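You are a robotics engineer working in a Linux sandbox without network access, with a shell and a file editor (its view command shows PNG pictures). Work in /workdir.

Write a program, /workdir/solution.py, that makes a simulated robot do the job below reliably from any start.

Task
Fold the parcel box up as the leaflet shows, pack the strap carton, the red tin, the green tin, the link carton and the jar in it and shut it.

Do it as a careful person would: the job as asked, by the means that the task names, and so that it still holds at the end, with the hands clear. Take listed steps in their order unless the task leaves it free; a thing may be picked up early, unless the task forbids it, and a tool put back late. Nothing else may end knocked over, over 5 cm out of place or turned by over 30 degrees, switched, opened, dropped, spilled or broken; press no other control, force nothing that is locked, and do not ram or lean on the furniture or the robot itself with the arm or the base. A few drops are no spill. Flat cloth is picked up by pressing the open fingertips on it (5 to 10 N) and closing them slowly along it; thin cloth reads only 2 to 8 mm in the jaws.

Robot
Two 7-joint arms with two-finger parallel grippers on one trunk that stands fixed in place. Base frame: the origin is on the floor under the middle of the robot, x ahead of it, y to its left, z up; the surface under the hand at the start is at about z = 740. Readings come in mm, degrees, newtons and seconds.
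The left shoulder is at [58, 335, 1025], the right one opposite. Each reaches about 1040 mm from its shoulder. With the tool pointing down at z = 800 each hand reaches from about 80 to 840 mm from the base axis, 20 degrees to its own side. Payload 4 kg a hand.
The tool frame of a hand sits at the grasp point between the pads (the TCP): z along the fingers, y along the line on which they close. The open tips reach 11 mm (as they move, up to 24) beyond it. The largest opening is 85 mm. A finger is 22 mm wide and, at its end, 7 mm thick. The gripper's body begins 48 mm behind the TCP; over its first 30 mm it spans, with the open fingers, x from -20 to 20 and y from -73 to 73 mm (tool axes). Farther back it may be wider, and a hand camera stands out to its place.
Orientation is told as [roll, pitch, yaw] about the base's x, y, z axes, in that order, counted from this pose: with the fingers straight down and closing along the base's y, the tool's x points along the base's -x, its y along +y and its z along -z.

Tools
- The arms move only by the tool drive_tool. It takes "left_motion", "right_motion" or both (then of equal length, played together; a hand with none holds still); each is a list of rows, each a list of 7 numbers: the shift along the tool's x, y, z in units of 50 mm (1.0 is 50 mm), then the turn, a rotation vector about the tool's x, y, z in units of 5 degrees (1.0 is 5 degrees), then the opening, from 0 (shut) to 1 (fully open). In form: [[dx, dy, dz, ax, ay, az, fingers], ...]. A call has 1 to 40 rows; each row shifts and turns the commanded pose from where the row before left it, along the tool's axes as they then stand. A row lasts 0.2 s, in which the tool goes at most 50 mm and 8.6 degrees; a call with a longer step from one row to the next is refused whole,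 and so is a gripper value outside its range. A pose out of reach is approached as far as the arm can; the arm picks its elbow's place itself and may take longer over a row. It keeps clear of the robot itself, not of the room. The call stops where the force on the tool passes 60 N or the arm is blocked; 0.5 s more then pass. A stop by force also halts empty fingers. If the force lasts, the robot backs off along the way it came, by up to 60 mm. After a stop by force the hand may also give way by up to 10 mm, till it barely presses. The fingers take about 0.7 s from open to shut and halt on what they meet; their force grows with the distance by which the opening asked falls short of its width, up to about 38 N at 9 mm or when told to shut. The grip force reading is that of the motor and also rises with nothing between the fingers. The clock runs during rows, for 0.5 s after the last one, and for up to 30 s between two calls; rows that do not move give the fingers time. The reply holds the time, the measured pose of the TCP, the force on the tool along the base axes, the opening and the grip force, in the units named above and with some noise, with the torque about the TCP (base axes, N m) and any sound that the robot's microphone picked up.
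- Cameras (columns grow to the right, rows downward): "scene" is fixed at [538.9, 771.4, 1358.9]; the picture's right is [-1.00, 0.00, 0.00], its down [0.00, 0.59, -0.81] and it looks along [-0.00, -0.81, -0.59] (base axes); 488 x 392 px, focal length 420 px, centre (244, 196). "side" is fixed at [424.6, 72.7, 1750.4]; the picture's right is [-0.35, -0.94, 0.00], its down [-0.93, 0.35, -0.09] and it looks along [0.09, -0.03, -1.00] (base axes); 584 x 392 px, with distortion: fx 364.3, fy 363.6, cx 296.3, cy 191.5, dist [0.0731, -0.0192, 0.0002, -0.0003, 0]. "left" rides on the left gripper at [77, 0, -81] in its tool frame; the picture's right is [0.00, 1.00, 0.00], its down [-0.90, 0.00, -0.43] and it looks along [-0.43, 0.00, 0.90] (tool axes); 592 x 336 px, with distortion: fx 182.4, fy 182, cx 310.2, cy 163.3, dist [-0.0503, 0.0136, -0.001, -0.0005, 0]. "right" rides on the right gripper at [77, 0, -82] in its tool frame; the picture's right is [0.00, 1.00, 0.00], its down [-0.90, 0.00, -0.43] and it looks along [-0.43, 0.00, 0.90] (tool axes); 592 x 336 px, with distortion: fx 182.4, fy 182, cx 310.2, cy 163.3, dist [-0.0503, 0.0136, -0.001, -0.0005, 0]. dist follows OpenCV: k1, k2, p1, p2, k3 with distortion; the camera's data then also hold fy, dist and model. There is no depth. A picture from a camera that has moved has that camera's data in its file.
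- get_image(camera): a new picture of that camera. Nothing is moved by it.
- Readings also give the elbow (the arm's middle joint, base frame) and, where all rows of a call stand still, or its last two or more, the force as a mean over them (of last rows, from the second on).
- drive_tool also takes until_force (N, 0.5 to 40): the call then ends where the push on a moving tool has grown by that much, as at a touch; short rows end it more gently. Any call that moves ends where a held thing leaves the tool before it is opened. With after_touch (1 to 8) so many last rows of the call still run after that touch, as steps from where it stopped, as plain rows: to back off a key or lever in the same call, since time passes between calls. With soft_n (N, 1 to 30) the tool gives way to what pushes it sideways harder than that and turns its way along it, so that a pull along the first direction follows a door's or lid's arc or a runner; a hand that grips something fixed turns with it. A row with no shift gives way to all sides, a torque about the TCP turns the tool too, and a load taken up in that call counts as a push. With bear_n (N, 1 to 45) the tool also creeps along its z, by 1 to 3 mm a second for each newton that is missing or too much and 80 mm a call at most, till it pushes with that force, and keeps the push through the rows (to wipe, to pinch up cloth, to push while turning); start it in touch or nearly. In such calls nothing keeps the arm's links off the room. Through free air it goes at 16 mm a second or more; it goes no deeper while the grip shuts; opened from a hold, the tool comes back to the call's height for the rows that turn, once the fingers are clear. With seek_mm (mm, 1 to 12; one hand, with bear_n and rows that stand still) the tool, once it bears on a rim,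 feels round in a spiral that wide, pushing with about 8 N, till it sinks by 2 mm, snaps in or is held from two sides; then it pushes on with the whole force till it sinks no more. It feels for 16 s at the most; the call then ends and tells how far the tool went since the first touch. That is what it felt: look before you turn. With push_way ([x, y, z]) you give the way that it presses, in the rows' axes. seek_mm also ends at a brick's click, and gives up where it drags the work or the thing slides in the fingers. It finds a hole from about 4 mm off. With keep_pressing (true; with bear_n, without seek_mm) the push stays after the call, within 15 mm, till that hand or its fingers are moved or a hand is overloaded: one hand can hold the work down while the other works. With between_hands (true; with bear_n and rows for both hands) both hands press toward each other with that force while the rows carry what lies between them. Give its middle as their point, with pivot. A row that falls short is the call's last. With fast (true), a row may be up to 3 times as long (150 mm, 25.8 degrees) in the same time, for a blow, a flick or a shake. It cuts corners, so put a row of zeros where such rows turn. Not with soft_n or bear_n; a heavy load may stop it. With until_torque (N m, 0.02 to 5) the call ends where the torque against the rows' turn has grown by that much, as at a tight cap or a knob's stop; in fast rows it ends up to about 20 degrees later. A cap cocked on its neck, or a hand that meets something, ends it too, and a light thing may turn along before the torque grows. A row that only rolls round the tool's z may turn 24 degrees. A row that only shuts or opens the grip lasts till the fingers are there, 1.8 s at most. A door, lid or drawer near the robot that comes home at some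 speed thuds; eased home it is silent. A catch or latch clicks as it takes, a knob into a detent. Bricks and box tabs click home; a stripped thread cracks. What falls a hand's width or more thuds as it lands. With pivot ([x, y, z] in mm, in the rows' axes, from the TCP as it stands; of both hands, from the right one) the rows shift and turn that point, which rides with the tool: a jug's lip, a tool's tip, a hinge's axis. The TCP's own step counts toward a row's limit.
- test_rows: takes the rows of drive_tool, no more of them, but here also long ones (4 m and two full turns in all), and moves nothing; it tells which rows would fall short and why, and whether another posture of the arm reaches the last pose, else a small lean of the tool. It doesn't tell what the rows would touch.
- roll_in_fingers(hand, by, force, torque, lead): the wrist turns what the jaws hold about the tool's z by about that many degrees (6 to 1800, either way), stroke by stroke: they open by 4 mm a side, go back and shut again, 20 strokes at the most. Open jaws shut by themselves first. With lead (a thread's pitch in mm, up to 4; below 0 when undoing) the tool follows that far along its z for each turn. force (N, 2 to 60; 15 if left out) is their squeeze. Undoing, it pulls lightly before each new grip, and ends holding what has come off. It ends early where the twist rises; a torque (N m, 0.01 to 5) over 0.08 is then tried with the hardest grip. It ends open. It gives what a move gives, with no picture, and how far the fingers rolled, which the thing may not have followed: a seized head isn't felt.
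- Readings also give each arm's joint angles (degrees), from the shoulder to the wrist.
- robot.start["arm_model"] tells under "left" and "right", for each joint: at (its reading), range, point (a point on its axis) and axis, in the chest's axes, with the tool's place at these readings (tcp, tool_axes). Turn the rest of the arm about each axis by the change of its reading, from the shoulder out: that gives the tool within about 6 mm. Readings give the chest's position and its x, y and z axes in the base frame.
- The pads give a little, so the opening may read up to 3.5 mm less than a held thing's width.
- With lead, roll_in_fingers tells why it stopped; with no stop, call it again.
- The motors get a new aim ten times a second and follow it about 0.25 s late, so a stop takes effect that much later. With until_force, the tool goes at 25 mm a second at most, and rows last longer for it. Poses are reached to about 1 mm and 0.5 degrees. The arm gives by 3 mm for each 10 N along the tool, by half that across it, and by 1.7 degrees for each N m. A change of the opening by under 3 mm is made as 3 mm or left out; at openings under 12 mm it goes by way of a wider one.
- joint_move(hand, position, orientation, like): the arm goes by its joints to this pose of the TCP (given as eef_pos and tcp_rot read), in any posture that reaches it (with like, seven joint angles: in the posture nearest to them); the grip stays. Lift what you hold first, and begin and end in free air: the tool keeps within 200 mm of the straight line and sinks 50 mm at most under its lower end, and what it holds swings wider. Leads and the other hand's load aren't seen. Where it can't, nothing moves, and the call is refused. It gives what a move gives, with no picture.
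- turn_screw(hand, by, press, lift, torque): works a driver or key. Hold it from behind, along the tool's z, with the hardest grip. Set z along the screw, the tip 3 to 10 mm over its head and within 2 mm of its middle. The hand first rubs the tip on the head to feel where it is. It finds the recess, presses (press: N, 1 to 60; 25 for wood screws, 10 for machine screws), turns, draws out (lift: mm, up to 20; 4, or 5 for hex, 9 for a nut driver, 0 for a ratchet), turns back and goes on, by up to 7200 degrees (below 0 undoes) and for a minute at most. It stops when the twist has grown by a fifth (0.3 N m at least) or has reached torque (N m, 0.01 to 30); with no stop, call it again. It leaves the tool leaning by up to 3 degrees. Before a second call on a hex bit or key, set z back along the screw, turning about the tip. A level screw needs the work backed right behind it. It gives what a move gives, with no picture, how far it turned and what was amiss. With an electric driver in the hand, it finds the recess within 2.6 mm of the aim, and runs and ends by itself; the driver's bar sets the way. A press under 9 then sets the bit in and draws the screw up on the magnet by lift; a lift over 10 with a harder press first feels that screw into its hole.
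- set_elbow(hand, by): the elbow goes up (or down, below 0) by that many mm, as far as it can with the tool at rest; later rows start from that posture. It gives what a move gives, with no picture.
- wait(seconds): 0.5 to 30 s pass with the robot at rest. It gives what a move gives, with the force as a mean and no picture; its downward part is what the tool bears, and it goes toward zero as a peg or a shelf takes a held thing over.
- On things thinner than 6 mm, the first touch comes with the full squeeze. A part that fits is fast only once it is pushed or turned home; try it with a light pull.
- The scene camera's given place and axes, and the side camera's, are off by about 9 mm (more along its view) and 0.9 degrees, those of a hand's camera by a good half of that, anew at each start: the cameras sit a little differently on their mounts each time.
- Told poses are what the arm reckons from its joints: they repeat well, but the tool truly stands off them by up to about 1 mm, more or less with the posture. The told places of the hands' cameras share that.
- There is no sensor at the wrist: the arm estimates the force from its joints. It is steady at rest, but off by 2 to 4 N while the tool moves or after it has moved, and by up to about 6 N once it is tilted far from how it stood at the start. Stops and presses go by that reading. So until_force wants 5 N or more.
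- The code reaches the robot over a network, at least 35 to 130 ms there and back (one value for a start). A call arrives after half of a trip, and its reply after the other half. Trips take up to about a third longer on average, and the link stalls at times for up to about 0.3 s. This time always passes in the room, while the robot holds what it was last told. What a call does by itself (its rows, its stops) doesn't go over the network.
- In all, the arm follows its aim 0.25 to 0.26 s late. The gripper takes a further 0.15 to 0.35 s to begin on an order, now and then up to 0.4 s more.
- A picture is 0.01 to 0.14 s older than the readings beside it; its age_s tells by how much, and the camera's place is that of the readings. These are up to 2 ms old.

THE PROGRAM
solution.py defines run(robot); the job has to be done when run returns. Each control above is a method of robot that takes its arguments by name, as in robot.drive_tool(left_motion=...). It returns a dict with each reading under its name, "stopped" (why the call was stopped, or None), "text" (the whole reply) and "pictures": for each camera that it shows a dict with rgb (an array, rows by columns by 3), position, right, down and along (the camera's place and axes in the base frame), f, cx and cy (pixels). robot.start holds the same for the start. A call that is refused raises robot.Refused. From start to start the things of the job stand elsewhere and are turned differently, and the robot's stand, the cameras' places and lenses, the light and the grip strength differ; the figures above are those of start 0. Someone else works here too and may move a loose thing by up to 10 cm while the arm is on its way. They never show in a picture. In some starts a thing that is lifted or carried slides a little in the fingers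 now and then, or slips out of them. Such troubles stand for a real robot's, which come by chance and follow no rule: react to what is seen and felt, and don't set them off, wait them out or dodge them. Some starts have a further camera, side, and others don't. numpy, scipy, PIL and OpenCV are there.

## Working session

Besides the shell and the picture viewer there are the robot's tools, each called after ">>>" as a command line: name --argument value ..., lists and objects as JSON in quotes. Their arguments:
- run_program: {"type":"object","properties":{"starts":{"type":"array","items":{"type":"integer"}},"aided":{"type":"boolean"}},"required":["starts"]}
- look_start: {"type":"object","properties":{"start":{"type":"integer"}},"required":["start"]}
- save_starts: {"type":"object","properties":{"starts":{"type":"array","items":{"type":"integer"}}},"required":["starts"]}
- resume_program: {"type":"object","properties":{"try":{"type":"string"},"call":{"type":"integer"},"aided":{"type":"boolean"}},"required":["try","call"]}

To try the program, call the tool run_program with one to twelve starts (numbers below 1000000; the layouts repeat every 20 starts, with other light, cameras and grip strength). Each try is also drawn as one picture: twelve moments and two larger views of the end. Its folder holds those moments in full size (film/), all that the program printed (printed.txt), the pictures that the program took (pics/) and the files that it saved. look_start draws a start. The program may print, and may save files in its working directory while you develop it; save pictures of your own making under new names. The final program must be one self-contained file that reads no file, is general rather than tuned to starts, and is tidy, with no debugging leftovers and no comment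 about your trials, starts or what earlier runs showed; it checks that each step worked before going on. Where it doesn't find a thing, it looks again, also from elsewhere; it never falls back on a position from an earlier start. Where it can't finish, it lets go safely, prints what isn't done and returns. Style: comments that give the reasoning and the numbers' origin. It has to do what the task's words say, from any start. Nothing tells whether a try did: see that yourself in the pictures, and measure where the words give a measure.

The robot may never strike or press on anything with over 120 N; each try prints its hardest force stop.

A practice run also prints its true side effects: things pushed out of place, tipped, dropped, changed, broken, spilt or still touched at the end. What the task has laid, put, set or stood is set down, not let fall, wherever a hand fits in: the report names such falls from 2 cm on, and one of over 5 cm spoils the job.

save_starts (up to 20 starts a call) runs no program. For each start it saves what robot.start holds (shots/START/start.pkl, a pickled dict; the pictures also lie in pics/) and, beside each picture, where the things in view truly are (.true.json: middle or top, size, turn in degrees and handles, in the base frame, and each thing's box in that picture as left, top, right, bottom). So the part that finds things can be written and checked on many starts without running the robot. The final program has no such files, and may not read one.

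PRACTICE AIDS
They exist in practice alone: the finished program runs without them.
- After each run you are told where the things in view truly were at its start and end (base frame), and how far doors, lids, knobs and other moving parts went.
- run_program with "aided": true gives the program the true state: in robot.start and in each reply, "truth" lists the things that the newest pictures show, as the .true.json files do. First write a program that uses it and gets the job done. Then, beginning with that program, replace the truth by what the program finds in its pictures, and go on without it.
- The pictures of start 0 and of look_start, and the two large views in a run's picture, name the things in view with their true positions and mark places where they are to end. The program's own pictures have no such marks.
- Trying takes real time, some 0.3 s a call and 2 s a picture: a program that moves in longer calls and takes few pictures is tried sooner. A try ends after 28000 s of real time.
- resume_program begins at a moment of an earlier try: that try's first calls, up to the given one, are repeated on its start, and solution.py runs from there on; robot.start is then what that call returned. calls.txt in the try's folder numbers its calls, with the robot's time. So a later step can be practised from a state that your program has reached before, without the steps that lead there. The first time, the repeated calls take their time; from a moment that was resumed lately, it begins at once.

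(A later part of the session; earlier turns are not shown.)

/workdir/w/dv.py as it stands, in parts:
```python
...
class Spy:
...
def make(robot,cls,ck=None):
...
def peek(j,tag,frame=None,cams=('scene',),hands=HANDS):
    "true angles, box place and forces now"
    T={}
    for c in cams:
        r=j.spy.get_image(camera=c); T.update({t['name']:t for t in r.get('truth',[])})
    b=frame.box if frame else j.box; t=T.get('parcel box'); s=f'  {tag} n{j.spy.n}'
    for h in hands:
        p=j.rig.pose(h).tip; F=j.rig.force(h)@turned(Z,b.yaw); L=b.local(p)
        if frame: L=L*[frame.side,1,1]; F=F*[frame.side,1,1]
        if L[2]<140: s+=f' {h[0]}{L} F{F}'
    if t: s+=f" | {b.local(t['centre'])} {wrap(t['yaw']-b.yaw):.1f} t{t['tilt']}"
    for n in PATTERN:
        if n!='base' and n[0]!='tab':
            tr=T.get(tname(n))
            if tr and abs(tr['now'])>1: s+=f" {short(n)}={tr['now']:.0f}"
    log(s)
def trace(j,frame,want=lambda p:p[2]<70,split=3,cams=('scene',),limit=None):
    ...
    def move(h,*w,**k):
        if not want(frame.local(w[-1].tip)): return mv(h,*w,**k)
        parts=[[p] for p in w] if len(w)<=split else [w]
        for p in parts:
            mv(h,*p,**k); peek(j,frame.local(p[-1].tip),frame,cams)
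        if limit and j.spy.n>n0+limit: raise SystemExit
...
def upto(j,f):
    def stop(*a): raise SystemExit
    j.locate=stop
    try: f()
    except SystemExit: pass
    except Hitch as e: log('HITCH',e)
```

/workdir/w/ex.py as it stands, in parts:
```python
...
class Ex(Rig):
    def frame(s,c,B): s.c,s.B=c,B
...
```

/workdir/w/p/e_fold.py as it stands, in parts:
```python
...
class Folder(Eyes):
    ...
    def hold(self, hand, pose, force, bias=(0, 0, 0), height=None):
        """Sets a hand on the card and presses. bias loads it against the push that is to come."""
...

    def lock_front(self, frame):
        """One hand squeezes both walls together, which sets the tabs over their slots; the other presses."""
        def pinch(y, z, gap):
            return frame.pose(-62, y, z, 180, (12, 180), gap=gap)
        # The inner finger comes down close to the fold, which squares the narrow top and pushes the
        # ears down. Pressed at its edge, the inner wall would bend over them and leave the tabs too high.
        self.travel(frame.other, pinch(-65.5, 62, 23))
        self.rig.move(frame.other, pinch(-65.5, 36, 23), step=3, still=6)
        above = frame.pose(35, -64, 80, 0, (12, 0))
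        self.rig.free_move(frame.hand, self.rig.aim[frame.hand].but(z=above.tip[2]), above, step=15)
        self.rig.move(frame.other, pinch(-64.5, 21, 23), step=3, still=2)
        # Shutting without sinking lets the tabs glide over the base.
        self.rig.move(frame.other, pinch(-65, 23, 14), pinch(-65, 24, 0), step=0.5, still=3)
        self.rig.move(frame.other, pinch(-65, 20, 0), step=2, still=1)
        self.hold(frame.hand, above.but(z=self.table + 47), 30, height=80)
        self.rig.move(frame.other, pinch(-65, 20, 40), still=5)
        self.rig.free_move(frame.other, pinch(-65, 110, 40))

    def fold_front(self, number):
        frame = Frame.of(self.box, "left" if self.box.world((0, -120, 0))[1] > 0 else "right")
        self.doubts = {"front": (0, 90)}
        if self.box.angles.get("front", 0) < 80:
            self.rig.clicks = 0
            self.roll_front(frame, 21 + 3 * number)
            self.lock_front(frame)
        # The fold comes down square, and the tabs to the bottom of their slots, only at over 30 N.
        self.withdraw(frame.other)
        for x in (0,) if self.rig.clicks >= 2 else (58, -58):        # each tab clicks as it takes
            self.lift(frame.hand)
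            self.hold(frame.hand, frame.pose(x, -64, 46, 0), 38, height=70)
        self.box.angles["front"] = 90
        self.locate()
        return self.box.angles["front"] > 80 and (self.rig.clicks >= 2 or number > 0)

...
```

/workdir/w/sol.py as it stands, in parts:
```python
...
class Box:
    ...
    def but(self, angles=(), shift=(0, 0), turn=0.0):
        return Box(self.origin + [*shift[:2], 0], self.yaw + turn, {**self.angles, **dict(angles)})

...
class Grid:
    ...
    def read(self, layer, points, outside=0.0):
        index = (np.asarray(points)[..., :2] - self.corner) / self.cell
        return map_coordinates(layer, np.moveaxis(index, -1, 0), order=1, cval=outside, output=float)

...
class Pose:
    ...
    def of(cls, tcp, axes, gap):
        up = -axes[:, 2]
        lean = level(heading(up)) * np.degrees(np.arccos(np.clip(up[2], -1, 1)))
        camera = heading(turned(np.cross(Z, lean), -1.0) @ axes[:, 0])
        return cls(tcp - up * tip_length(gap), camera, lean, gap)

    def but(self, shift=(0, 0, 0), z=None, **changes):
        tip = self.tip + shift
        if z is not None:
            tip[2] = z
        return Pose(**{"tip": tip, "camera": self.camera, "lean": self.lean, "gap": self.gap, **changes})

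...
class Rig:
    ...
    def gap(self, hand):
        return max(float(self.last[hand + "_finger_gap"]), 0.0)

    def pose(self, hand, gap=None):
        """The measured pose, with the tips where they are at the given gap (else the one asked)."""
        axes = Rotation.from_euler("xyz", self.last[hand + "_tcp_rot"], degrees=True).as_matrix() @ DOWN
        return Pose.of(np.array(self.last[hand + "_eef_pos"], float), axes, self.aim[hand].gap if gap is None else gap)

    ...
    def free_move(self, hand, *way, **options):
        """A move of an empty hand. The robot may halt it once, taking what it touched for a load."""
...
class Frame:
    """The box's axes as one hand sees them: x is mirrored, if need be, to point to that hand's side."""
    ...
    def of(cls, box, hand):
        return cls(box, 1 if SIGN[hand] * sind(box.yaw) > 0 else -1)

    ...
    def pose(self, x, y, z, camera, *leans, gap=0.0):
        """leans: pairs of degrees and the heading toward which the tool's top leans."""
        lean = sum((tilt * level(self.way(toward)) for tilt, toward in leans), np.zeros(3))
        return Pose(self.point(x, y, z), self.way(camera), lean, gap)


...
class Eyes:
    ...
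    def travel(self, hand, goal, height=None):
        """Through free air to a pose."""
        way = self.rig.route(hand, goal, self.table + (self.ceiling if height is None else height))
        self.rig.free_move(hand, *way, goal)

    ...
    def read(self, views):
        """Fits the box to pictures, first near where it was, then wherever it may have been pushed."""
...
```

```bash
cd /workdir/w; cat p/b_vision.py; cat ../solution.py; cat ../runs/055*/log.txt; cat show.py mont.py build.py
```

```text
# ---------------------------------------------------------------------------------------------
# Pictures. Everything is compared on the table's plane: a picture is laid onto it, and a model
# is cast onto it from the camera's place like a shadow.
# ---------------------------------------------------------------------------------------------
class Grid:
    """A square of cells on the table; rows run along x and columns along y."""

    def __init__(self, centre, half, cell):
        self.cell, self.size = cell, int(2 * half / cell) + 1
        self.corner = np.array([centre[0] - half, centre[1] - half])
        self.z = centre[2]

    def points(self):
        steps = np.arange(self.size) * self.cell
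        x, y = np.meshgrid(self.corner[0] + steps, self.corner[1] + steps, indexing="ij")
        return np.stack([x, y, np.full_like(x, self.z)], -1)

    def place(self, row, column):
        return np.array([*(self.corner + self.cell * np.array([row, column])), self.z])

    def read(self, layer, points, outside=0.0):
        index = (np.asarray(points)[..., :2] - self.corner) / self.cell
        return map_coordinates(layer, np.moveaxis(index, -1, 0), order=1, cval=outside, output=float)

    def draw(self, shapes):
        """The union of the convex hulls of sets of points."""
        layer = np.zeros((self.size, self.size), np.uint8)
        for shape in shapes:
            corners = np.round((shape[:, 1::-1] - self.corner[::-1]) * 16 / self.cell).astype(np.int32)
            cv2.fillConvexPoly(layer, cv2.convexHull(corners), 1, shift=4)
        return layer


def cast(points, eye, z):
    """Where the rays from the eye through the points meet the plane at height z."""
    rays = points - eye
    return eye + rays * ((z - eye[2]) / np.minimum(rays[..., 2:], -1.0))


def peak(values, low, high):
    """The commonest value between two bounds."""
    counts, edges = np.histogram(values, np.arange(low, high, 0.02))
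    return edges[np.argmax(np.convolve(counts, [1, 2, 3, 2, 1], "same"))] + 0.01


class View:
    """A picture and its camera. mount: how a hand's camera truly sits, as a shift and a turn."""

    def __init__(self, picture, table, mount=None, edge=None):
        self.told = np.array(picture["position"], float)
        self.told_axes = np.array([picture[k] for k in ("right", "down", "along")], float).T
        self.focal = np.array([picture["f"], picture.get("fy", picture["f"])], float)
        self.centre = np.array([picture["cx"], picture["cy"]], float)
        self.dist = np.array(picture.get("dist", np.zeros(5)), float)
        self.table, self.edge, self.mount = table, edge, np.zeros(6) if mount is None else mount
        # Colours as log ratios: a colour cast then only shifts them, and shade hardly does.
        red, green, blue = np.moveaxis(np.log(cv2.GaussianBlur(
            np.asarray(picture["rgb"], np.float32), (0, 0), 0.6) + 6), -1, 0)
        self.light = (red + green + blue) / 3
        warmth, tint = red - blue, green - (red + blue) / 2
        lit = self.light > np.log(45)
        # The table is the bluest large area, and the card is 0.6 to 1.1 warmer than that.
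        bluest = np.percentile(warmth[lit], 2)
        cool = peak(warmth[lit], bluest - 0.05, bluest + 0.2)
        on_table = lit & (np.abs(warmth - cool) < 0.08)
        span = peak(warmth[lit] - cool, 0.52, 1.3) if np.mean(warmth[lit] > cool + 0.52) > 0.03 else 0.68
        self.warmth = (warmth - cool) / span        # table 0, white and grey about 0.4, card 1
        self.tint = (tint - np.median(tint[on_table])) / span
        self.light -= np.median(self.light[on_table])
        if mount is not None:
            # The shut fingers and their links fill a wedge at the bottom of a hand's picture.
            down, across = (np.indices(red.shape).T - self.centre[::-1]).T / self.focal[0]
            self.warmth[down > 0.1 + 0.6 * np.maximum(np.abs(across) - 0.1, 0)] = np.nan

    def camera(self, mount=None):
        mount = self.mount if mount is None else mount
        return self.told + self.told_axes @ mount[:3], self.told_axes @ turned(mount[3:], 1.0)

    @property
    def eye(self):
        return self.camera()[0]

    def pixels(self, points):
        eye, axes = self.camera()
        ray = (points - eye) @ axes
        x, y = np.moveaxis(ray[..., :2] / np.maximum(ray[..., 2:], 1e-3), -1, 0)
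        k1, k2, p1, p2, k3 = self.dist
        r = np.minimum(x * x + y * y, 5.0)          # the lens formula holds only about the picture
        gain = 1 + r * (k1 + r * (k2 + r * k3))
        bent = np.stack([x * gain + 2 * p1 * x * y + p2 * (r + 2 * x * x),
                         y * gain + p1 * (r + 2 * y * y) + 2 * p2 * x * y], -1)
        return np.clip(bent * self.focal + self.centre, -1e4, 1e4)

    def colours(self, points):
        """Warmth, tint and light at points of the room; NaN outside the picture."""
        uv = self.pixels(points).astype(np.float32)
        return [cv2.remap(layer.astype(np.float32), uv[..., 0], uv[..., 1], cv2.INTER_LINEAR,
                          borderValue=np.nan) for layer in (self.warmth, self.tint, self.light)]

    def kinds(self, points):
        """Two masks: where card shows, and where bare table does. Dark things are neither."""
        warmth, tint, light = self.colours(points)
        card = (warmth > 0.68) & (warmth < 2.1) & (np.abs(tint) < 0.3) & (light > -1.1)
        if self.edge is not None:                    # the floor has nearly the card's colour
            card &= points[..., 0] > self.edge(points[..., 1])
        bare = (warmth < 0.24) & (np.abs(tint) < 0.14) & (light > -0.8) & (light < 0.6)
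        return card, bare

    def evidence(self, grid):
        card, bare = self.kinds(grid.points())
        return card.astype(np.float32) - bare

    def shadow(self, solids, grid):
        eye = self.eye
        return grid.draw([cast(solid, eye, grid.z) for solid in solids])


def search(views, box, yaws, half):
    """The best place for the box's outline within a square, over a list of turns."""
    area, best = Grid(box.origin, half + 320, 4.0), (-np.inf, box)
    stamp = Grid(box.origin, 320, 4.0)
    seen = [view.evidence(area) for view in views]
    for turn in yaws:
        solids = box.but(turn=turn).solids()
        score = 0
        for view, evidence in zip(views, seen):
            inside = view.shadow(solids, stamp)
            # Card inside the outline counts, and so does bare table in a band around it.
            band = cv2.dilate(inside, np.ones((9, 9), np.uint8))
            score = score + cv2.matchTemplate(evidence, 2.0 * inside.astype(np.float32) - band, cv2.TM_CCORR)
        cell = np.unravel_index(np.argmax(score), score.shape)
        if score[cell] > best[0]:
            best = (score[cell], box.but(shift=np.array(cell) * 4.0 - half, turn=turn))
    return best[1]


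def scan(views, box, name, angles):
    """The box with that angle of one crease which explains the pictures best.

    Where they tell nothing, the angle that was expected wins: each degree off it costs half a cell.
    """
    grid = Grid(box.world((0, 55, 0)), 330, 1.5)
    seen = [view.evidence(grid) for view in views]
    tries = [box.but({name: float(a)}) for a in angles]
    scores = [sum((evidence * view.shadow(solids, grid)).sum() for view, evidence in zip(views, seen))
              for solids in (option.solids() for option in tries)]
    return tries[int(np.argmax(scores - 0.5 * np.abs(angles - box.angles.get(name, 0))))]


def edge_matches(view, box):
    """Pairs the box's outline with the card's edge in a picture.

    Gives the panels and flat places of the outline's points, the outward normals, the rays (in
    the camera's axes) on which the edge was seen, the size of a pixel there, and how many points
    had a clear view but no edge.
    """
    eye, axes = view.camera()
    grid = Grid(box.world((0, 55, 0)), 400, 1.0)
    inside = view.shadow(box.solids(), grid)
    low, high = (cast(box.carry(RIM_PANEL, RIM_PLACE + Z * z), eye, grid.z) for z in (0, CARD))
    along = cast(box.carry(RIM_PANEL, RIM_PLACE + RIM_ALONG), eye, grid.z) - low
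    normal = np.cross(along, Z) / np.maximum(np.linalg.norm(along, axis=1, keepdims=True), 1e-6)
    normal *= np.where(grid.read(inside, low + 5 * normal) > grid.read(inside, low - 5 * normal), -1, 1)[:, None]
    upper = np.sum((high - low) * normal, 1) > 0
    point = np.where(upper[:, None], high, low)
    keep = np.linalg.norm(along, axis=1) > 0.5
    for offset, wanted in ((-8, 1), (-3, 1), (2, 0), (5, 0), (9, 0)):
        keep &= np.abs(grid.read(inside, point + offset * normal) - wanted) < 0.3
    pixel = 1 / np.maximum(np.linalg.norm(view.pixels(point + normal) - view.pixels(point), axis=1), 1e-3)
    index = np.flatnonzero(keep & (pixel < 4))
    if not len(index):
        return None
    offsets = np.linspace(-10, 10, 41)
    across = point[index, None] + offsets[:, None] * normal[index, None]
    card, bare = view.kinds(across)
    warmth = np.nan_to_num(view.colours(across)[0])
    found = card[:, :4].all(1) & bare[:, -4:].all(1) & ((card | bare).sum(1) > 41 - 8 * pixel[index] - 3)
    missed = int(np.sum(card.all(1) | bare.all(1)))
    step = np.clip(np.argmax(warmth < 0.5, 1), 1, None)
    before, after = (warmth[np.arange(len(index)), k] for k in (step - 1, step))
    offset = offsets[step - 1] + 0.5 * (before - 0.5) / np.maximum(before - after, 1e-6)
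    index, offset = index[found], offset[found]
    rays = (point[index] + offset[:, None] * normal[index] - eye) @ axes
    flat = RIM_PLACE[index] + Z * CARD * upper[index, None]
    return RIM_PANEL[index], flat, normal[index], rays, pixel[index], missed


def fit(views, box, slack=(), calibrate=False):
    """Fits the box's outline to the card's edges. Gives the box and the share of edge that agrees.

    slack names the creases that may move, each with how far (a standard deviation). With
    calibrate the views' mounts are fitted too, in place.
    """
    slack = dict(slack)
    mounts = list({id(view.mount): view.mount for view in views}.values()) if calibrate else []
    # The mounts are told to about 5 mm and 0.5 degrees.
    spread = np.array([30, 30, 10, *slack.values(), *[5, 5, 5, 0.5, 0.5, 0.5] * len(mounts)], float)
    guess = np.concatenate([np.zeros(3 + len(slack)), *mounts])

    def unpack(v):
        angles = {name: box.angles.get(name, 0) + d for name, d in zip(slack, v[3:])}
        return box.but(angles, v[:2], v[2]), dict(zip(map(id, mounts), v[3 + len(slack):].reshape(-1, 6)))

    def errors(v, pairs):
        model, sits = unpack(v)
        parts = []
        for view, (panel, flat, normal, rays, pixel, _) in pairs:
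            eye, axes = view.camera(sits.get(id(view.mount)))
            gap = cast(eye + rays @ axes.T, eye, view.table) - cast(model.carry(panel, flat), eye, view.table)
            parts.append(np.sum(gap * normal, 1) / pixel)
        return np.concatenate(parts)

    for width in (3.0, 1.5, 0.8, 0.6):              # pixels; errors beyond it count less and less
        pairs = [(view, match) for view in views if (match := edge_matches(view, unpack(guess)[0]))]
        if sum(len(match[0]) for _, match in pairs) < 30:
            return box, 0.0
        for _ in range(2):
            error = errors(guess, pairs)
            slope = np.stack([(errors(guess + 0.01 * d, pairs) - error) / 0.01 for d in np.eye(len(guess))], 1)
            weighted = slope.T / (1 + (error / width) ** 2)
            guess = guess - np.linalg.solve(weighted @ slope + np.diag(spread ** -2), weighted @ error + guess / spread ** 2)
        for mount in mounts:
            mount[:] = unpack(guess)[1][id(mount)]
    error = errors(guess, pairs)
    return unpack(guess)[0], np.sum(np.abs(error) < 1.5) / (len(error) + sum(match[5] for _, match in pairs))
import sys; sys.path.insert(0,'/workdir/w')
from dv import *
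def run(robot):
    j=make(robot,Folder,'/workdir/runs/050_start0/ck6.pkl')
    trace(j,Frame.of(j.box,'left'),split=0,want=lambda p:18<p[2]<65 and p[1]>-100,cams=('scene','side'))
    upto(j,lambda:j.fold_front(0))
  [ -0.  -33.   49.3] n168 l[ -0.3 -34.   51.9] F[-0.3 -5.4  8.4] r[-15.1  54.4   7.3] F[-3.9  8.  24.8] | [-1.3  2.3  1. ] -0.9 t0 front=92 top=56 inner=31 FE-=103 BE-=83 S+=83 FE+=100 BE+=83
  [-62.  -65.5  62. ] n173 l[  0.  -31.9  50.9] F[-1.1 -2.6  5.6] r[-63.  -64.2  61.5] F[-1.8  0.3  2.1] | [-1.3  3.3  1. ] -0.9 t0 front=91 top=62 inner=27 S-=84 FE-=100 BE-=83 S+=84 FE+=100 BE+=83
  [-62.  -65.5  36. ] n176 l[  0.7 -33.1  48.6] F[-0.3 -0.3  1.4] r[-61.1 -60.2  42.5] F[ 0.1  2.3 11.5] | [-1.3  3.3  2. ] -0.9 t0 front=86 top=91 inner=25 S-=89 FE-=89 BE-=83 S+=89 FE+=89 BE+=83
  [-62.  -64.5  21. ] n180 l[ 35.8 -64.   79.3] F[ 0.5 -1.1  0. ] r[-60.7 -57.7  36.1] F[-2.   1.2 27.7] | [-1.3  3.3  2. ] -0.9 t0 front=88 top=98 inner=36 S-=90 FE-=90 BE-=83 S+=90 FE+=90 BE+=83
  [-62. -65.  24.] n183 l[ 35.8 -63.8  79.2] F[ 0.5 -1.2 -0. ] r[-60.6 -61.5  29.5] F[ 0.9  0.7 11.3] | [-1.3  3.3  1. ] -0.9 t0 front=88 top=96 inner=62 S-=90 FE-=90 BE-=83 S+=90 FE+=90 BE+=82
  [-62. -65.  20.] n186 l[ 35.8 -63.9  79.3] F[ 0.4 -1.5  0. ] r[-60.6 -61.4  29.5] F[-0.3 -1.3 19.6] | [-1.3  3.3  1. ] -0.9 t0 front=88 top=96 inner=62 S-=90 FE-=90 BE-=83 S+=90 FE+=90 BE+=82
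  [ 35.  -64.   54.3] n189 l[ 35.6 -63.2  53.1] F[ 0.1 -0.6  1.3] r[-60.6 -61.4  29.5] F[-0.8 -1.6 19.7] | [-1.3  3.3  1. ] -0.9 t0 front=88 top=96 inner=62 S-=90 FE-=90 BE-=83 S+=90 FE+=90 BE+=82
  [ 35.  -64.   39.3] n192 l[ 35.2 -63.8  47.2] F[ 2.9 -5.1 19.8] r[-60.6 -61.4  29.5] F[-0.5 -0.9 18.8] | [-1.3  3.3  1. ] -0.9 t0 front=88 top=96 inner=62 S-=90 FE-=90 BE-=83 S+=90 FE+=90 BE+=82
  [ 35.  -64.   34.2] n195 l[ 35.  -63.7  47. ] F[ 4.4 -7.6 30.1] r[-60.6 -61.3  29.5] F[-0.5 -0.6 18.5] | [-1.3  3.3  1. ] -0.9 t0 front=88 top=96 inner=62 S-=90 FE-=90 BE-=83 S+=90 FE+=90 BE+=82
  [-62. -65.  20.] n198 l[ 35.2 -63.   46.9] F[ 4.2 -7.  30.1] r[-61.9 -63.3  21.9] F[-1.6  0.9  4.6] | [-0.3  3.3  1. ] -0.9 t0 front=89 top=97 inner=50 S-=90 FE-=90 BE-=83 S+=90 FE+=90 BE+=82
  [ 38.1 -62.   61.8] n203 l[ 38.5 -61.3  61.1] F[ 1.1 -0.4 -0.7] | [-1.3 13.3  2. ] -1.9 t0 front=53 top=56 inner=35 S-=86 FE-=84 BE-=82 S+=87 FE+=85
  [ 58. -64.  51.] n206 l[ 58.6 -63.1  51.4] F[ 0.6 -2.   2. ] | [-1.3 13.3  1. ] -1.9 t0 front=50 top=66 inner=38 S-=86 FE-=84 BE-=82 S+=87 FE+=84
  [ 58.  -64.   33.3] n209 l[ 58.4 -63.   42.6] F[ 0.4 -3.2 21.1] | [-1.3 13.3  2. ] -1.9 t1 front=45 top=80 inner=42 S-=91 FE-=87 BE-=82 S+=91 FE+=87
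  [ 58.  -64.   23.2] n212 l[ 58.3 -62.8  41.8] F[ 3.3 -9.4 41.2] | [-1.3 13.3  2. ] -1.9 t1 front=44 top=86 inner=36 S-=91 FE-=87 BE-=82 S+=91 FE+=87
  [ 58.4 -62.9  56.8] n215 l[ 59.1 -62.5  56. ] F[-0.5 -1.2 -1.1] | [-2.3 15.3  2. ] -2.9 t0 front=47 top=60 inner=37 S-=86 FE-=83 BE-=82 S+=87 FE+=84
  [-58. -64.  51.] n218 l[-58.  -64.2  50.6] F[ 1.8 -0.2  2. ] | [-2.3 15.3  2. ] -2.9 t0 front=47 top=69 inner=40 S-=86 FE-=83 S+=87 FE+=84 BE+=82
  [-58.  -64.   33.3] n221 l[-58.5 -61.6  43.6] F[ 3.4 -2.5 20.1] | [-2.3 15.3  2. ] -2.9 t0 front=47 top=79 inner=43 S-=91 FE-=87 S+=91 FE+=87 BE+=82
  [-58.  -64.   22.1] n224 l[-58.7 -61.5  43.3] F[ 7.5 -7.7 40.1] | [-2.3 15.3  2. ] -2.9 t0 front=47 top=79 inner=42 S-=91 FE-=88 S+=91 FE+=88 BE+=82
"show.py run idx... : pictures with card/bare classes"
import sys,glob,pickle
from sol import *
d=sorted(glob.glob(f'/workdir/runs/{sys.argv[1]}*'))[-1]; P=pickle.load(open(d+'/pics.pkl','rb'))
T=[]
for i in map(int,sys.argv[2:]):
    p=P[i]; v=View(p,740.); w,t,l=v.warmth,v.tint,v.light
    im=np.asarray(p['rgb']).copy(); r=np.log(im[...,0]+6.)-np.log(im[...,2]+6.); a=np.polyfit(w.ravel(),r.ravel(),1); print(i,p['cam'],'cool,span',a[::-1].round(2))
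    k=np.stack([np.clip(w,0,1.5)*170,np.clip(t*2+.5,0,1)*255,np.clip(1-w,0,1)*255],-1).astype(np.uint8)
    T.append(np.vstack([im,k]))
cv2.imwrite('/workdir/w/a.png',cv2.resize(np.hstack(T),None,fx=.7,fy=.7,interpolation=cv2.INTER_AREA)[...,::-1])
import sys,glob,os
from PIL import Image, ImageDraw
# mont.py run cols scale pattern [l t r b]
d=sorted(glob.glob('/workdir/runs/*'))[-1] if sys.argv[1]=='.' else glob.glob(f'/workdir/runs/{sys.argv[1]}*')[0]
cols=int(sys.argv[2]); s=float(sys.argv[3])
fs=sorted(f for p in sys.argv[4].split(',') for f in glob.glob(f'{d}/{p}.png'))
ims=[Image.open(f).convert('RGB') for f in fs]
if len(sys.argv)>5: ims=[i.crop(tuple(int(a) for a in sys.argv[5:9])) for i in ims]
ims=[i.resize((int(i.width*s),int(i.height*s)),Image.BICUBIC) for i in ims]
w=max(i.width for i in ims); h=max(i.height for i in ims)
M=Image.new('RGB',(w*min(cols,len(ims)),h*((len(ims)+cols-1)//cols)))
for k,(i,f) in enumerate(zip(ims,fs)):
    ImageDraw.Draw(i).text((3,3),os.path.basename(f)[:-4],fill=(255,255,0)); M.paste(i,((k%cols)*w,(k//cols)*h))
M.save('/workdir/w/a.png'); print(M.size,len(fs))
import glob,sys
src=''.join(open(f).read() for f in sorted(glob.glob('/workdir/w/p/*.py')))
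open('/workdir/w/sol.py','w').write(src)
if len(sys.argv)>1: open('/workdir/solution.py','w').write(src)
```

```bash
cd /workdir; cat runs/049*/log.txt; echo ------; cat runs/048*/log.txt; echo -----; cat runs/050*/log.txt; ls runs
```

```text
  [-62. -65.  62.] n166 l[  0.3 -26.2  24.5] F[-0.3  1.3  4.3] r[-62.5 -65.2  60.9] F[-0.7  0.1  1.6] | [-1. -1.  1.] -0.5 t0 front=85 top=57 inner=70 S-=85 FE-=89 BE-=83 S+=85 FE+=89
  [-62. -65.  26.] n169 l[ -0.2 -27.9  23. ] F[-0.1 -0.7  2. ] r[-61.2 -63.9  28.2] F[-1.4 -0.5  7.5] | [-1. -1.  1.] -0.5 t0 front=87 top=63 inner=76 S-=86 FE-=89 BE-=83 S+=86 FE+=89
  [-62. -63.  18.] n172 l[ -0.2 -27.9  22.9] F[-0.1 -0.7  2. ] r[-61.4 -62.1  20.3] F[-1.6 -0.3  6.6] | [-1. -3.  1.] -0.5 t0 front=88 top=64 inner=86 S-=87 FE-=90 BE-=82 S+=87 FE+=90
  [  0. -29.  80.] n175 l[ -0.7 -27.8  79.7] F[ 0.2 -2.2  0.6] r[-61.4 -62.2  19.8] F[-1.3 -0.   5.9] | [-1. -3.  1.] -0.5 t0 front=88 top=65 inner=86 S-=87 FE-=90 BE-=82 S+=87 FE+=90 BE+=84
  [ 35. -64.  80.] n178 l[ 35.4 -63.3  80.1] F[ 0.1 -0.5  0. ] r[-61.4 -62.6  19.6] F[-1.4  0.2  4.8] | [-1. -3.  1.] -0.5 t0 front=88 top=65 inner=86 S-=87 FE-=89 BE-=82 S+=87 FE+=89 BE+=84
  [-62. -64.  19.] n181 l[ 35.1 -63.   79.8] F[ 0.1 -0.5  0.5] r[-62.4 -64.4  19.2] F[-0.4 -1.2  2.2] | [ 0. -1.  2.] -0.5 t0 front=89 top=63 inner=104 S-=87 FE-=90 BE-=82 S+=87 FE+=90 BE+=84
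  [-62. -65.  20.] n184 l[ 35.1 -63.1  79.8] F[ 0.1 -0.5  0.4] r[-62.3 -65.2  19. ] F[-0.2 -0.3  0.7] | [0.1 1.  3. ] -0.5 t0 front=90 top=64 inner=116 S-=88 FE-=90 BE-=82 S+=88 FE+=90 BE+=84
  [-62. -65.  15.] n187 l[ 35.1 -63.1  79.8] F[ 0.3 -0.5  0.2] r[-61.9 -65.1  17.4] F[-0.5 -1.3  7.9] | [-0.9  1.   1. ] -0.5 t0 front=90 top=64 inner=116 S-=88 FE-=90 BE-=82 S+=88 FE+=90 BE+=84
  [ 35.  -64.   54.3] n190 l[ 35.  -63.2  53.6] F[ 0.7 -0.4 -0.3] r[-61.9 -65.1  17.4] F[-0.5 -1.4  8.2] | [-0.9  1.   2. ] -0.5 t0 front=90 top=64 inner=116 S-=88 FE-=90 BE-=82 S+=88 FE+=90 BE+=84
  [ 35.  -64.   39.3] n193 l[ 34.8 -62.1  49.5] F[ 3.1 -4.6 22.6] r[-61.9 -64.9  17.3] F[-0.1 -0.5  7.3] | [-0.9  1.   1. ] -0.5 t0 front=90 top=64 inner=116 S-=88 FE-=90 BE-=82 S+=88 FE+=90 BE+=84
  [ 35. -64.  36.] n196 l[ 34.7 -61.7  49.1] F[ 3.9 -5.9 28.3] r[-61.9 -64.9  16.9] F[0.1 0.2 6. ] | [-0.9  1.   1. ] -0.5 t0 front=90 top=69 inner=111 S-=88 FE-=90 BE-=82 S+=88 FE+=90 BE+=84
   TXT 197 heard: click, click
  [-62. -65.  15.] n199 l[ 34.5 -61.1  47.9] F[ 2.8 -4.4 26. ] r[-61.5 -66.2  15. ] F[-1.9 -1.3  3.2] | [-0.9  1.   1. ] -0.5 t0 front=91 top=80 inner=99 S-=89 FE-=90 BE-=82 S+=89 FE+=90 BE+=84
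  [-62. -65. 110.] n202 l[ 34.5 -61.   47.9] F[ 2.5 -4.1 25.2] r[-62.2 -64.9 109.4] F[-0.9 -0.8  1. ] | [-0.9  1.   1. ] -0.5 t0 front=91 top=80 inner=99 S-=89 FE-=90 BE-=82 S+=89 FE+=90 BE+=84
  [ 37.7 -61.1  62.6] n205 l[ 36.8 -60.7  61.8] F[ 0.4  0.5 -1.9] r[-62.2 -64.6 109.3] F[-0.9 -0.8  1.1] | [-0.9  1.   2. ] -0.5 t0 front=89 top=80 inner=99 S-=89 FE-=90 BE-=82 S+=89 FE+=90 BE+=84
  pic29 n212 share 1.00 box [502.2  11.8] 270.3 err [-0.2  0.8] -0.3 front=89(89)
True 2
------
  [-62. -65.  62.] n167 l[  0.1 -25.4  25.1] F[ 0.1 -0.3  3.3] r[-62.2 -65.1  61.6] F[-3.4  0.6  2.3] | [-0.9  2.   1. ] -0.5 t0 front=86 top=67 inner=63 S-=86 FE-=89 BE-=83 S+=86 FE+=89
  [-62. -65.  26.] n170 l[ -0.3 -27.4  23.6] F[-0.2  0.3  0.9] r[-61.4 -63.2  28.2] F[-0.9  1.6  8.8] | [-0.9  2.   1. ] -0.5 t0 front=87 top=79 inner=62 S-=88 FE-=89 BE-=83 S+=88 FE+=89
  [-62. -63.  18.] n173 l[ -0.3 -27.5  23.6] F[-0.2  0.3  0.9] r[-61.5 -63.1  20. ] F[-1.7  0.4  8.9] | [ 0. -3.  1.] -0.5 t0 front=89 top=86 inner=64 S-=89 FE-=90 BE-=82 S+=89 FE+=90
  [-62. -64.  13.] n177 l[119.6 -20.  130.3] F[ 1.9 -1.6 -0.4] r[-61.3 -63.5  18.2] F[-3.4 -2.  13.2] | [-1. -1.  1.] -0.5 t0 front=89 top=89 inner=72 S-=89 FE-=90 BE-=82 S+=89 FE+=90 BE+=84
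  [-62. -65.  11.] n180 l[119.7 -20.1 130.4] F[ 1.9 -1.5 -0.4] r[-60.8 -63.9  17.5] F[-3.7 -4.4 17.1] | [-1. -1.  1.] -0.5 t0 front=89 top=83 inner=82 S-=89 FE-=90 BE-=82 S+=89 FE+=90 BE+=84
  [-62. -65.   3.] n183 l[119.6 -20.4 130.5] F[ 1.9 -1.5 -0.4] r[-60.8 -63.8  17.5] F[-6.4 -8.  33.3] | [-1. -0.  1.] -0.5 t0 front=89 top=81 inner=84 S-=89 FE-=90 BE-=82 S+=89 FE+=90 BE+=84
  [-62. -65.   8.] n186 l[119.6 -20.2 130.4] F[ 1.9 -1.5 -0.4] r[-60.7 -63.9  17.5] F[-5.  -5.5 22.9] | [-1. -0.  1.] -0.5 t0 front=89 top=80 inner=85 S-=88 FE-=90 BE-=82 S+=88 FE+=90 BE+=84
  [-62. -65.   8.] n189 l[119.6 -19.9 130.2] F[ 1.2 -0.1 -1.1] r[-61.9 -65.    7.7] F[-1.5 -0.6  5.2] | [-1. -4.  2.] -1.5 t1 front=69 top=51 inner=48 S-=85 FE-=86 BE-=82 S+=85 FE+=86 BE+=83
  [-62. -60. 110.] n192 l[119.6 -19.9 130.2] F[ 1.  -0.3 -1.2] r[-61.3 -60.1 110.1] F[-1.6  0.7  2.7] | [0.1 6.  2. ] 0.5 t0 front=51 top=50 inner=47 S-=85 FE-=83 BE-=82 S+=85 FE+=84 BE+=83
  pic19 n199 share 0.71 box [483.6  10.1] 270.5 err [-0.7 24.4] 0.5 front=91(51) top=90(50) inner=90(47)
  pic21 n205 share 0.83 box [507.5   9.7] 270.7 err [-1.3  0.5] 0.3 front=90(51) top=90(50) inner=90(47)
  pic23 n216 share 0.72 box [482.4  10.5] 270.5 err [-0.3 24.6] 0.5 front=90(50) top=90(50) inner=90(48)
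  pic25 n222 share 0.85 box [506.1  10.4] 270.7 err [-0.5  0.9] 0.3 front=90(50) top=90(50) inner=90(48)
False  ['stopped', 'text', 'time_s', 'left_eef_pos', 'left_tcp_rot', 'left_ft_force', 'left_mean force', 'left_ft_torque', 'left_finger_gap', 'left_finger_force', 'left_joint angles', 'left_elbow', 'right_eef_pos', 'right_tcp_rot', 'right_ft_force', 'right_mean force', 'right_ft_torque', 'right_finger_gap', 'right_finger_force', 'right_joint angles', 'right_elbow', "left joints allow a turn about the tool's z of", 'chest position', 'chest axes', 'truth', 'pictures']
-----
   TXT 3 stopped in row 9 (left hand): the force on the tool changed by as much as was asked; the commanded pose now lies on the row's line, as far along as the tool got
STEP 1 call 28 t=63 folding a side [-1]
   TXT 44 stopped in row 4 (right hand): the held thing left the tool; the commanded pose is now the measured one
  pic9 n52 share 1.00 box [446.7  88.1] 235.6 err [-0.   0.3] 0.4 S-=87(86) FE-=-12(-12) BE-=-13(-12)
STEP 2 call 52 t=117 folding a side [1]
   TXT 67 stopped in row 4 (left hand): the held thing left the tool; the commanded pose is now the measured one
  pic11 n76 share 1.00 box [448.5  89.4] 235.7 err [0.1 0.6] 0.3 S+=87(86) FE+=0 BE+=-13(-14)
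STEP 3 call 76 t=174 folding two ears [1]
   TXT 94 stopped in row 4 (left hand): the held thing left the tool; the commanded pose is now the measured one
  pic13 n103 share 1.00 box [450.3  90.3] 235.6 err [-0.2  0.7] 0.4 S+=88(87) FE+=87(77) BE+=83(83)
STEP 4 call 103 t=260 folding two ears [-1]
   TXT 120 stopped in row 4 (right hand): the held thing left the tool; the commanded pose is now the measured one
  pic15 n128 share 1.00 box [451.3  91. ] 235.7 err [-0.4  0.6] 0.3 S-=88(86) FE-=87(83) BE-=85(83) FE+=87(77)
STEP 5 call 128 t=336 sliding the box []
  pic19 n141 share 1.00 box [451.1  91.2] 235.7 err [-0.3  0.9] 0.3
  pic21 n154 share 1.00 box [501.7  11.7] 269.9 err [-0.3  0.3] 0.1 FE+=87(77)
STEP 6 call 154 t=381 folding the front []
  pic23 n193 share 0.69 box [486.8  14.8] 268.7 err [ 0.3 25.2] 0.3 front=88(51)
  pic25 n199 share 0.69 box [489.6  14.9] 268.7 err [ 0.3 22.4] 0.3 front=84(51)
  pic27 n205 share 0.99 box [510.8  14.4] 268.7 err [0.4 1.2] 0.3 front=49(51)
 RETRY 1
 HITCH the holding hand found nothing to press on ['File "/workdir/w/sol.py", line 962, in fold_front']
  pic29 n234 share 0.98 box [513.6  27.8] 276.7 err [-0.1  0.5] 0.3 FE-=87(83) front=42(28)
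 RETRY 2
 HITCH the holding hand found nothing to press on ['File "/workdir/w/sol.py", line 957, in fold_front', 'File "/workdir/w/sol.py", line 947, in lock_front']
  pic31 n258 share 0.00 box [513.6  27.8] 276.7 err [ 411.1 -244.3] 88.3 S-=87(68) FE-=87(94) S+=85(46) FE+=87(94) front=42(30)
  pic33 n264 share 0.00 box [513.6  27.8] 276.7 err [ 411.1 -244.3] 88.3 S-=87(68) FE-=87(94) S+=85(46) FE+=87(94) front=42(30)
  pic35 n270 share 0.00 box [513.6  27.8] 276.7 err [ 411.1 -244.3] 88.3 S-=87(68) FE-=87(94) S+=85(46) FE+=87(94) front=42(30)
FAILED the box was not found
   TXT 3 stopped in row 10 (right hand): the force on the tool changed by as much as was asked; the commanded pose now lies on the row's line, as far along as the tool got
STEP 1 call 28 t=63 folding a side [-1]
   TXT 44 stopped in row 5 (left hand): the held thing left the tool; the commanded pose is now the measured one
  pic9 n52 share 1.00 box [566.7 -55.8] 82.7 err [ 0.8 -0.2] 0.3 S-=0(0) FE-=0(-0) BE-=0(0)
 RETRY 1
   TXT 67 stopped in row 5 (left hand): the held thing left the tool; the commanded pose is now the measured one
  pic11 n75 share 1.00 box [567.9 -55.5] 82.8 err [ 0.5 -0.1] 0.2 S-=0(0) FE-=0(0) BE-=0(0)
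 RETRY 2
   TXT 90 stopped in row 5 (left hand): the held thing left the tool; the commanded pose is now the measured one
  pic13 n98 share 1.00 box [569.  -55.4] 82.8 err [0.4 0. ] 0.2 S-=0(0) FE-=0(0) BE-=0(0)
FAILED folding a side did not work
002_start0
003_start0
004_start0
005_start17
006_start17
007_start17
008_start17
009_start17
010_start17
011_start17
012_start18
013_start17
014_start17
015_start17
016_start17
017_start17
018_start17
019_start17
020_start17
021_start17
022_start17
023_start17
024_start17
025_start17
026_start17
027_start17
028_start17
029_start17
030_start17
031_start17
032_start17
033_start17
034_start17
035_start17
036_start17
037_start17
038_start17
039_start17
040_start12
040_start7
041_start0
042_start0
043_start0
044_start0
045_start0
046_start0
047_start0
048_start0
049_start0
050_start0
050_start7
051_start7
052_start7
053_start0
054_start0
055_start0
```

View /workdir/start0/pics/000_scene.png

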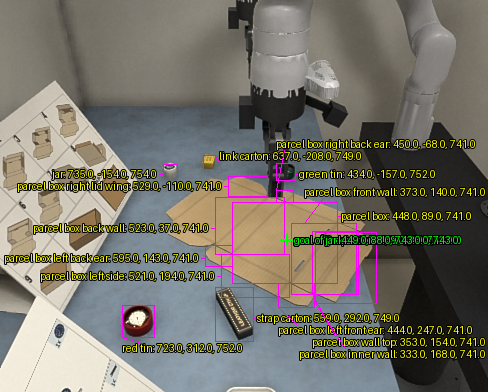

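```bash
cd /workdir/w; python3 - <<'E'
import re
s=open('p/e_fold.py').read()
a=s.index("    def lock_front"); b=s.index("    def fold_front")
s=s[:a]+'''    def lock_front(self, frame):
        """One hand squeezes both walls together, which sets the tabs over their slots; the other presses."""
        def pinch(y, z, gap):
            return frame.pose(-62, y, z, 180, (12, 180), gap=gap)
        # The inner finger comes down close to the fold, which squares the narrow top and pushes the
        # ears down. Pressed at its edge, the inner wall would bend over them and leave the tabs too high.
        self.travel(frame.other, pinch(-65.5, 62, 23))
        self.rig.move(frame.other, pinch(-65.5, 36, 23), step=3, still=2)
        lean = (12, 0)
        self.rig.move(frame.hand, frame.pose(0, -30, 36, 0, lean), frame.pose(0, -28, 22, 0, lean), step=4, still=1)
        self.rig.move(frame.other, pinch(-62, 50, 30), pinch(-52, 50, 58), step=8, still=1)
        self.rig.move(frame.other, pinch(-52, 11, 58), step=8, still=1)
        self.rig.move(frame.other, pinch(-56, 11, 44), pinch(-60, 11, 30), step=2, still=2)
        above = frame.pose(35, -64, 80, 0, lean)
        self.rig.free_move(frame.hand, self.rig.aim[frame.hand].but(z=above.tip[2]), above, step=15)
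        self.rig.move(frame.other, pinch(-64, 11, 16), pinch(-65, 11, 0), step=2, still=4)
        self.hold(frame.hand, above.but(z=self.table + 47), 35, height=80)
        self.rig.move(frame.other, pinch(-65, 11, 40), still=5)
        self.rig.free_move(frame.other, pinch(-65, 110, 40))

'''+s[b:]
open('p/e_fold.py','w').write(s)
s=open('dv.py').read()
s=s.replace("s+=f' {h[0]}{L} F{F}'","s+=f' {h[0]}{L} F{F}'+(f' g{j.rig.gap(h):.1f}' if j.rig.gap(h)>2 else '')")
s=s.replace("if tr and abs(tr['now'])>1:","if tr and abs(tr['now'])>1 and n[0] not in HIDE:")
s=s.replace("LOG=[]","LOG=[]; HIDE=['back ear']")
open('dv.py','w').write(s)
E
python3 build.py
cat > ../solution.py <<'E'
import sys; sys.path.insert(0,'/workdir/w')
from dv import *
def run(robot):
    j=make(robot,Folder,'/workdir/runs/050_start0/ck6.pkl')
    trace(j,Frame.of(j.box,'left'),split=0,want=lambda p:8<p[2]<53 and p[1]>-100,cams=('scene','side'))
    upto(j,lambda:j.fold_front(0))
E
```

```text
(no output)
```

>>> resume_program --try "runs/050_start0" --call 154 --aided true

```text
start 0: the program ran to its end; ended at 460 s after 60 calls; force stops 0; side effects: post roll is still touched; picture: runs/056_start0/film.png
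truly, at the start (base frame, mm): parcel box middle [448.0, 89.0, 741.0], turned -124.0 degrees; strap carton middle [559.0, 292.0, 749.0], turned -64.0 degrees; parcel box inside top [449.0, 88.0, 743.0], turned -124.0 degrees; red tin middle [723.0, 312.0, 752.0], turned -42.0 degrees; green tin middle [434.0, -157.0, 752.0], turned 77.0 degrees; link carton middle [637.0, -208.0, 749.0], turned -95.0 degrees; jar middle [735.0, -154.0, 754.0], turned 5.0 degrees; parcel box left side middle [521.0, 194.0, 741.0], turned to 0.0 degrees (shut 90.0, open 0.0); parcel box left front ear middle [444.0, 247.0, 741.0], turned to -0.0 degrees (shut 90.0, open 0.0); parcel box left back ear middle [595.0, 143.0, 741.0], turned to 0.0 degrees (shut 90.0, open 0.0); parcel box right lid wing middle [529.0, -110.0, 741.0], turned to 0.0 degrees (shut 90.0, open 0.0); parcel box front wall middle [373.0, 140.0, 741.0], turned to -0.0 degrees (shut 90.0, open 0.0); parcel box wall top middle [353.0, 154.0, 741.0], turned to -0.0 degrees (shut 90.0, open 0.0); parcel box inner wall middle [333.0, 168.0, 741.0], turned to -0.0 degrees (shut 90.0, open 0.0); parcel box right back ear middle [450.0, -68.0, 741.0], turned to 0.0 degrees (shut 90.0, open 0.0); parcel box back wall middle [523.0, 37.0, 741.0], turned to -0.0 degrees (shut 90.0, open 0.0)
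truly, at the end (base frame, mm): parcel box middle [504.0, 13.0, 741.0], turned -91.0 degrees; strap carton middle [559.0, 292.0, 749.0], turned -64.0 degrees; parcel box inside top [506.0, 13.0, 743.0], turned -91.0 degrees; red tin middle [723.0, 312.0, 752.0], turned -42.0 degrees; green tin middle [434.0, -157.0, 752.0], turned 77.0 degrees; link carton middle [637.0, -208.0, 749.0], turned -95.0 degrees; jar middle [735.0, -154.0, 754.0], turned 5.0 degrees; parcel box wall top middle [439.0, 14.0, 784.0], turned to 92.9 degrees (shut 90.0, open 0.0); parcel box front wall middle [436.0, 14.0, 763.0], turned to 90.7 degrees (shut 90.0, open 0.0); parcel box inner wall middle [443.0, 14.0, 763.0], turned to 86.1 degrees (shut 90.0, open 0.0); parcel box right front ear middle [438.0, -65.0, 763.0], turned to 91.0 degrees (shut 90.0, open 0.0); parcel box left front ear middle [440.0, 94.0, 763.0], turned to 90.7 degrees (shut 90.0, open 0.0); parcel box right side middle [503.0, -93.0, 763.0], turned to 89.7 degrees (shut 90.0, open 0.0); parcel box left side middle [506.0, 120.0, 763.0], turned to 89.6 degrees (shut 90.0, open 0.0); parcel box right back ear middle [573.0, -70.0, 763.0], turned to 82.3 degrees (shut 90.0, open 0.0); parcel box left back ear middle [574.0, 95.0, 763.0], turned to 82.3 degrees (shut 90.0, open 0.0)
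truly, parts that move: parcel box left side turns from 90 (shut) to 0 (open) degrees: 0 at the start, 0 to 90.2 on the way, 89.6 at the end; parcel box left front ear turns from 90 (shut) to 0 (open) degrees: -0 at the start, -0 to 103.2 on the way, 90.7 at the end; parcel box left back ear turns from 90 (shut) to 0 (open) degrees: 0 at the start, 0 to 82.7 on the way, 82.3 at the end; parcel box right lid wing turns from 90 (shut) to 0 (open) degrees: 0 at the start, 0 to 0 on the way, 0 at the end; parcel box front wall turns from 90 (shut) to 0 (open) degrees: -0 at the start, -0 to 91.5 on the way, 90.7 at the end; parcel box wall top turns from 90 (shut) to 0 (open) degrees: -0 at the start, -0 to 97.9 on the way, 92.9 at the end; parcel box inner wall turns from 90 (shut) to 0 (open) degrees: -0 at the start, -0 to 108.5 on the way, 86.1 at the end; parcel box right back ear turns from 90 (shut) to 0 (open) degrees: 0 at the start, 0 to 82.7 on the way, 82.3 at the end
```

```bash
cd /workdir; cat $(ls -d runs/*|tail -1)/log.txt
```

```text
  [-15.   52.   13.5] n158 l[   0.5 -181.   129.6] F[ 0.5 -0.5  1.3] r[-15.4  53.3  13.6] F[-3.  -0.5  2.5] | [-0.3  0.3  2. ] 0.1 t0 S-=86 S+=87 FE+=77
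  [ -0.  -33.   49.3] n170 l[ -0.3 -34.5  51.8] F[ 0.3 -5.4  8.5] r[-15.2  54.    7.3] F[-1.8  6.7 23.9] | [-1.3  2.3  1. ] -0.9 t0 front=92 top=57 inner=30 FE-=103 S+=83 FE+=100
  [-62.  -65.5  36. ] n176 l[  0.7 -33.2  48.3] F[-0.9 -0.9  1.8] r[-61.3 -60.6  42.7] F[-0.2  2.4 12. ] g24.4 | [-1.3  3.3  2. ] -0.9 t0 front=86 top=92 inner=24 S-=89 FE-=89 S+=89 FE+=89
  [ -0. -28.  22.] n179 l[  0.2 -26.9  23.4] F[-0.4 -1.2  5. ] r[-61.5 -62.6  40.8] F[1.6 1.3 9. ] g23.7 | [-1.3  3.3  1. ] -0.9 t0 front=88 top=98 inner=33 S-=90 FE-=90 S+=90 FE+=90
  [-62. -52.  50.] n182 l[  0.2 -26.5  23.7] F[-0.5 -0.6  5.3] r[-62.6 -50.5  51.4] F[-0.7 -2.2  1.2] g58.0 | [-1.3  3.3  1. ] -0.9 t0 front=88 top=98 inner=33 S-=90 FE-=90 S+=90 FE+=90
  [-62. -52.  11.] n185 l[  0.2 -26.5  23.7] F[-0.5 -0.7  5.5] r[-62.4 -51.   12.1] F[-1.1 -0.5  4.5] g58.0 | [-1.3  3.3  1. ] -0.9 t0 front=88 top=98 inner=33 S-=90 FE-=90 S+=90 FE+=90
  [-62. -60.  11.] n188 l[  0.2 -27.9  21.7] F[-0.5 -2.   0.8] r[-62.  -58.9  12.6] F[-1.7  1.2  2.4] g34.8 | [-2.3 -4.7  8. ] 0.1 t1 front=88 top=90 inner=56 S-=90 FE-=89 S+=90 FE+=89
  [-62. -65.  11.] n192 l[ 35.1 -63.5  79.6] F[-1.7 -0.4  0.6] r[-62.9 -63.3  11.7] F[-0.2  0.9  1.6] g10.9 | [-1.3  1.3  6. ] 0.1 t3 front=90 top=70 inner=108 S-=90 FE-=90 S+=90 FE+=90
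  [ 35.  -64.   37.6] n196 l[ 35.1 -62.2  50. ] F[ 2.3 -5.6 27.4] r[-63.7 -63.5   8.2] F[-3.1  0.9 -7.5] g9.1 | [-0.3  2.3  4. ] 0.1 t1 front=90 top=74 inner=106 S-=90 FE-=90 S+=90 FE+=90
  [ 35.  -64.   34.4] n199 l[ 35.  -61.9  49.5] F[ 3.  -7.1 33.4] r[-63.8 -63.4   7.5] F[-2.9  2.  -9.3] g9.1 | [-0.3  3.3  3. ] 0.1 t1 front=90 top=76 inner=105 S-=90 FE-=90 S+=90 FE+=90
   TXT 200 heard: click, click
  [-62. -65.  11.] n202 l[ 34.7 -60.8  47.5] F[ 0.3 -4.6 26.7] r[-62.3 -63.8  12.4] F[-2.3 -0.1  1.2] g40.3 | [-0.3  3.3  1. ] 0.1 t0 front=91 top=90 inner=90 S-=90 FE-=90 S+=90 FE+=90
  [ -0. -64.  51.] n208 l[  1.4 -63.6  50.2] F[ 1.1 -1.  -0.4] | [-2.3  2.3  2. ] -0.9 t0 front=89 top=90 inner=89 S-=90 FE-=90 S+=90 FE+=90
  [ -0.  -64.   33.3] n211 l[  0.6 -62.2  45.1] F[ 5.8 -5.7 24.7] | [-2.3  2.3  1. ] -0.9 t0 front=91 top=90 inner=89 S-=90 FE-=90 S+=90 FE+=90
  [ -0.  -64.   26.5] n214 l[  0.5 -62.   44.9] F[ 8.1 -9.1 38.4] | [-1.3  2.3  1. ] -0.9 t0 front=91 top=93 inner=86 S-=90 FE-=91 S+=90 FE+=91
```

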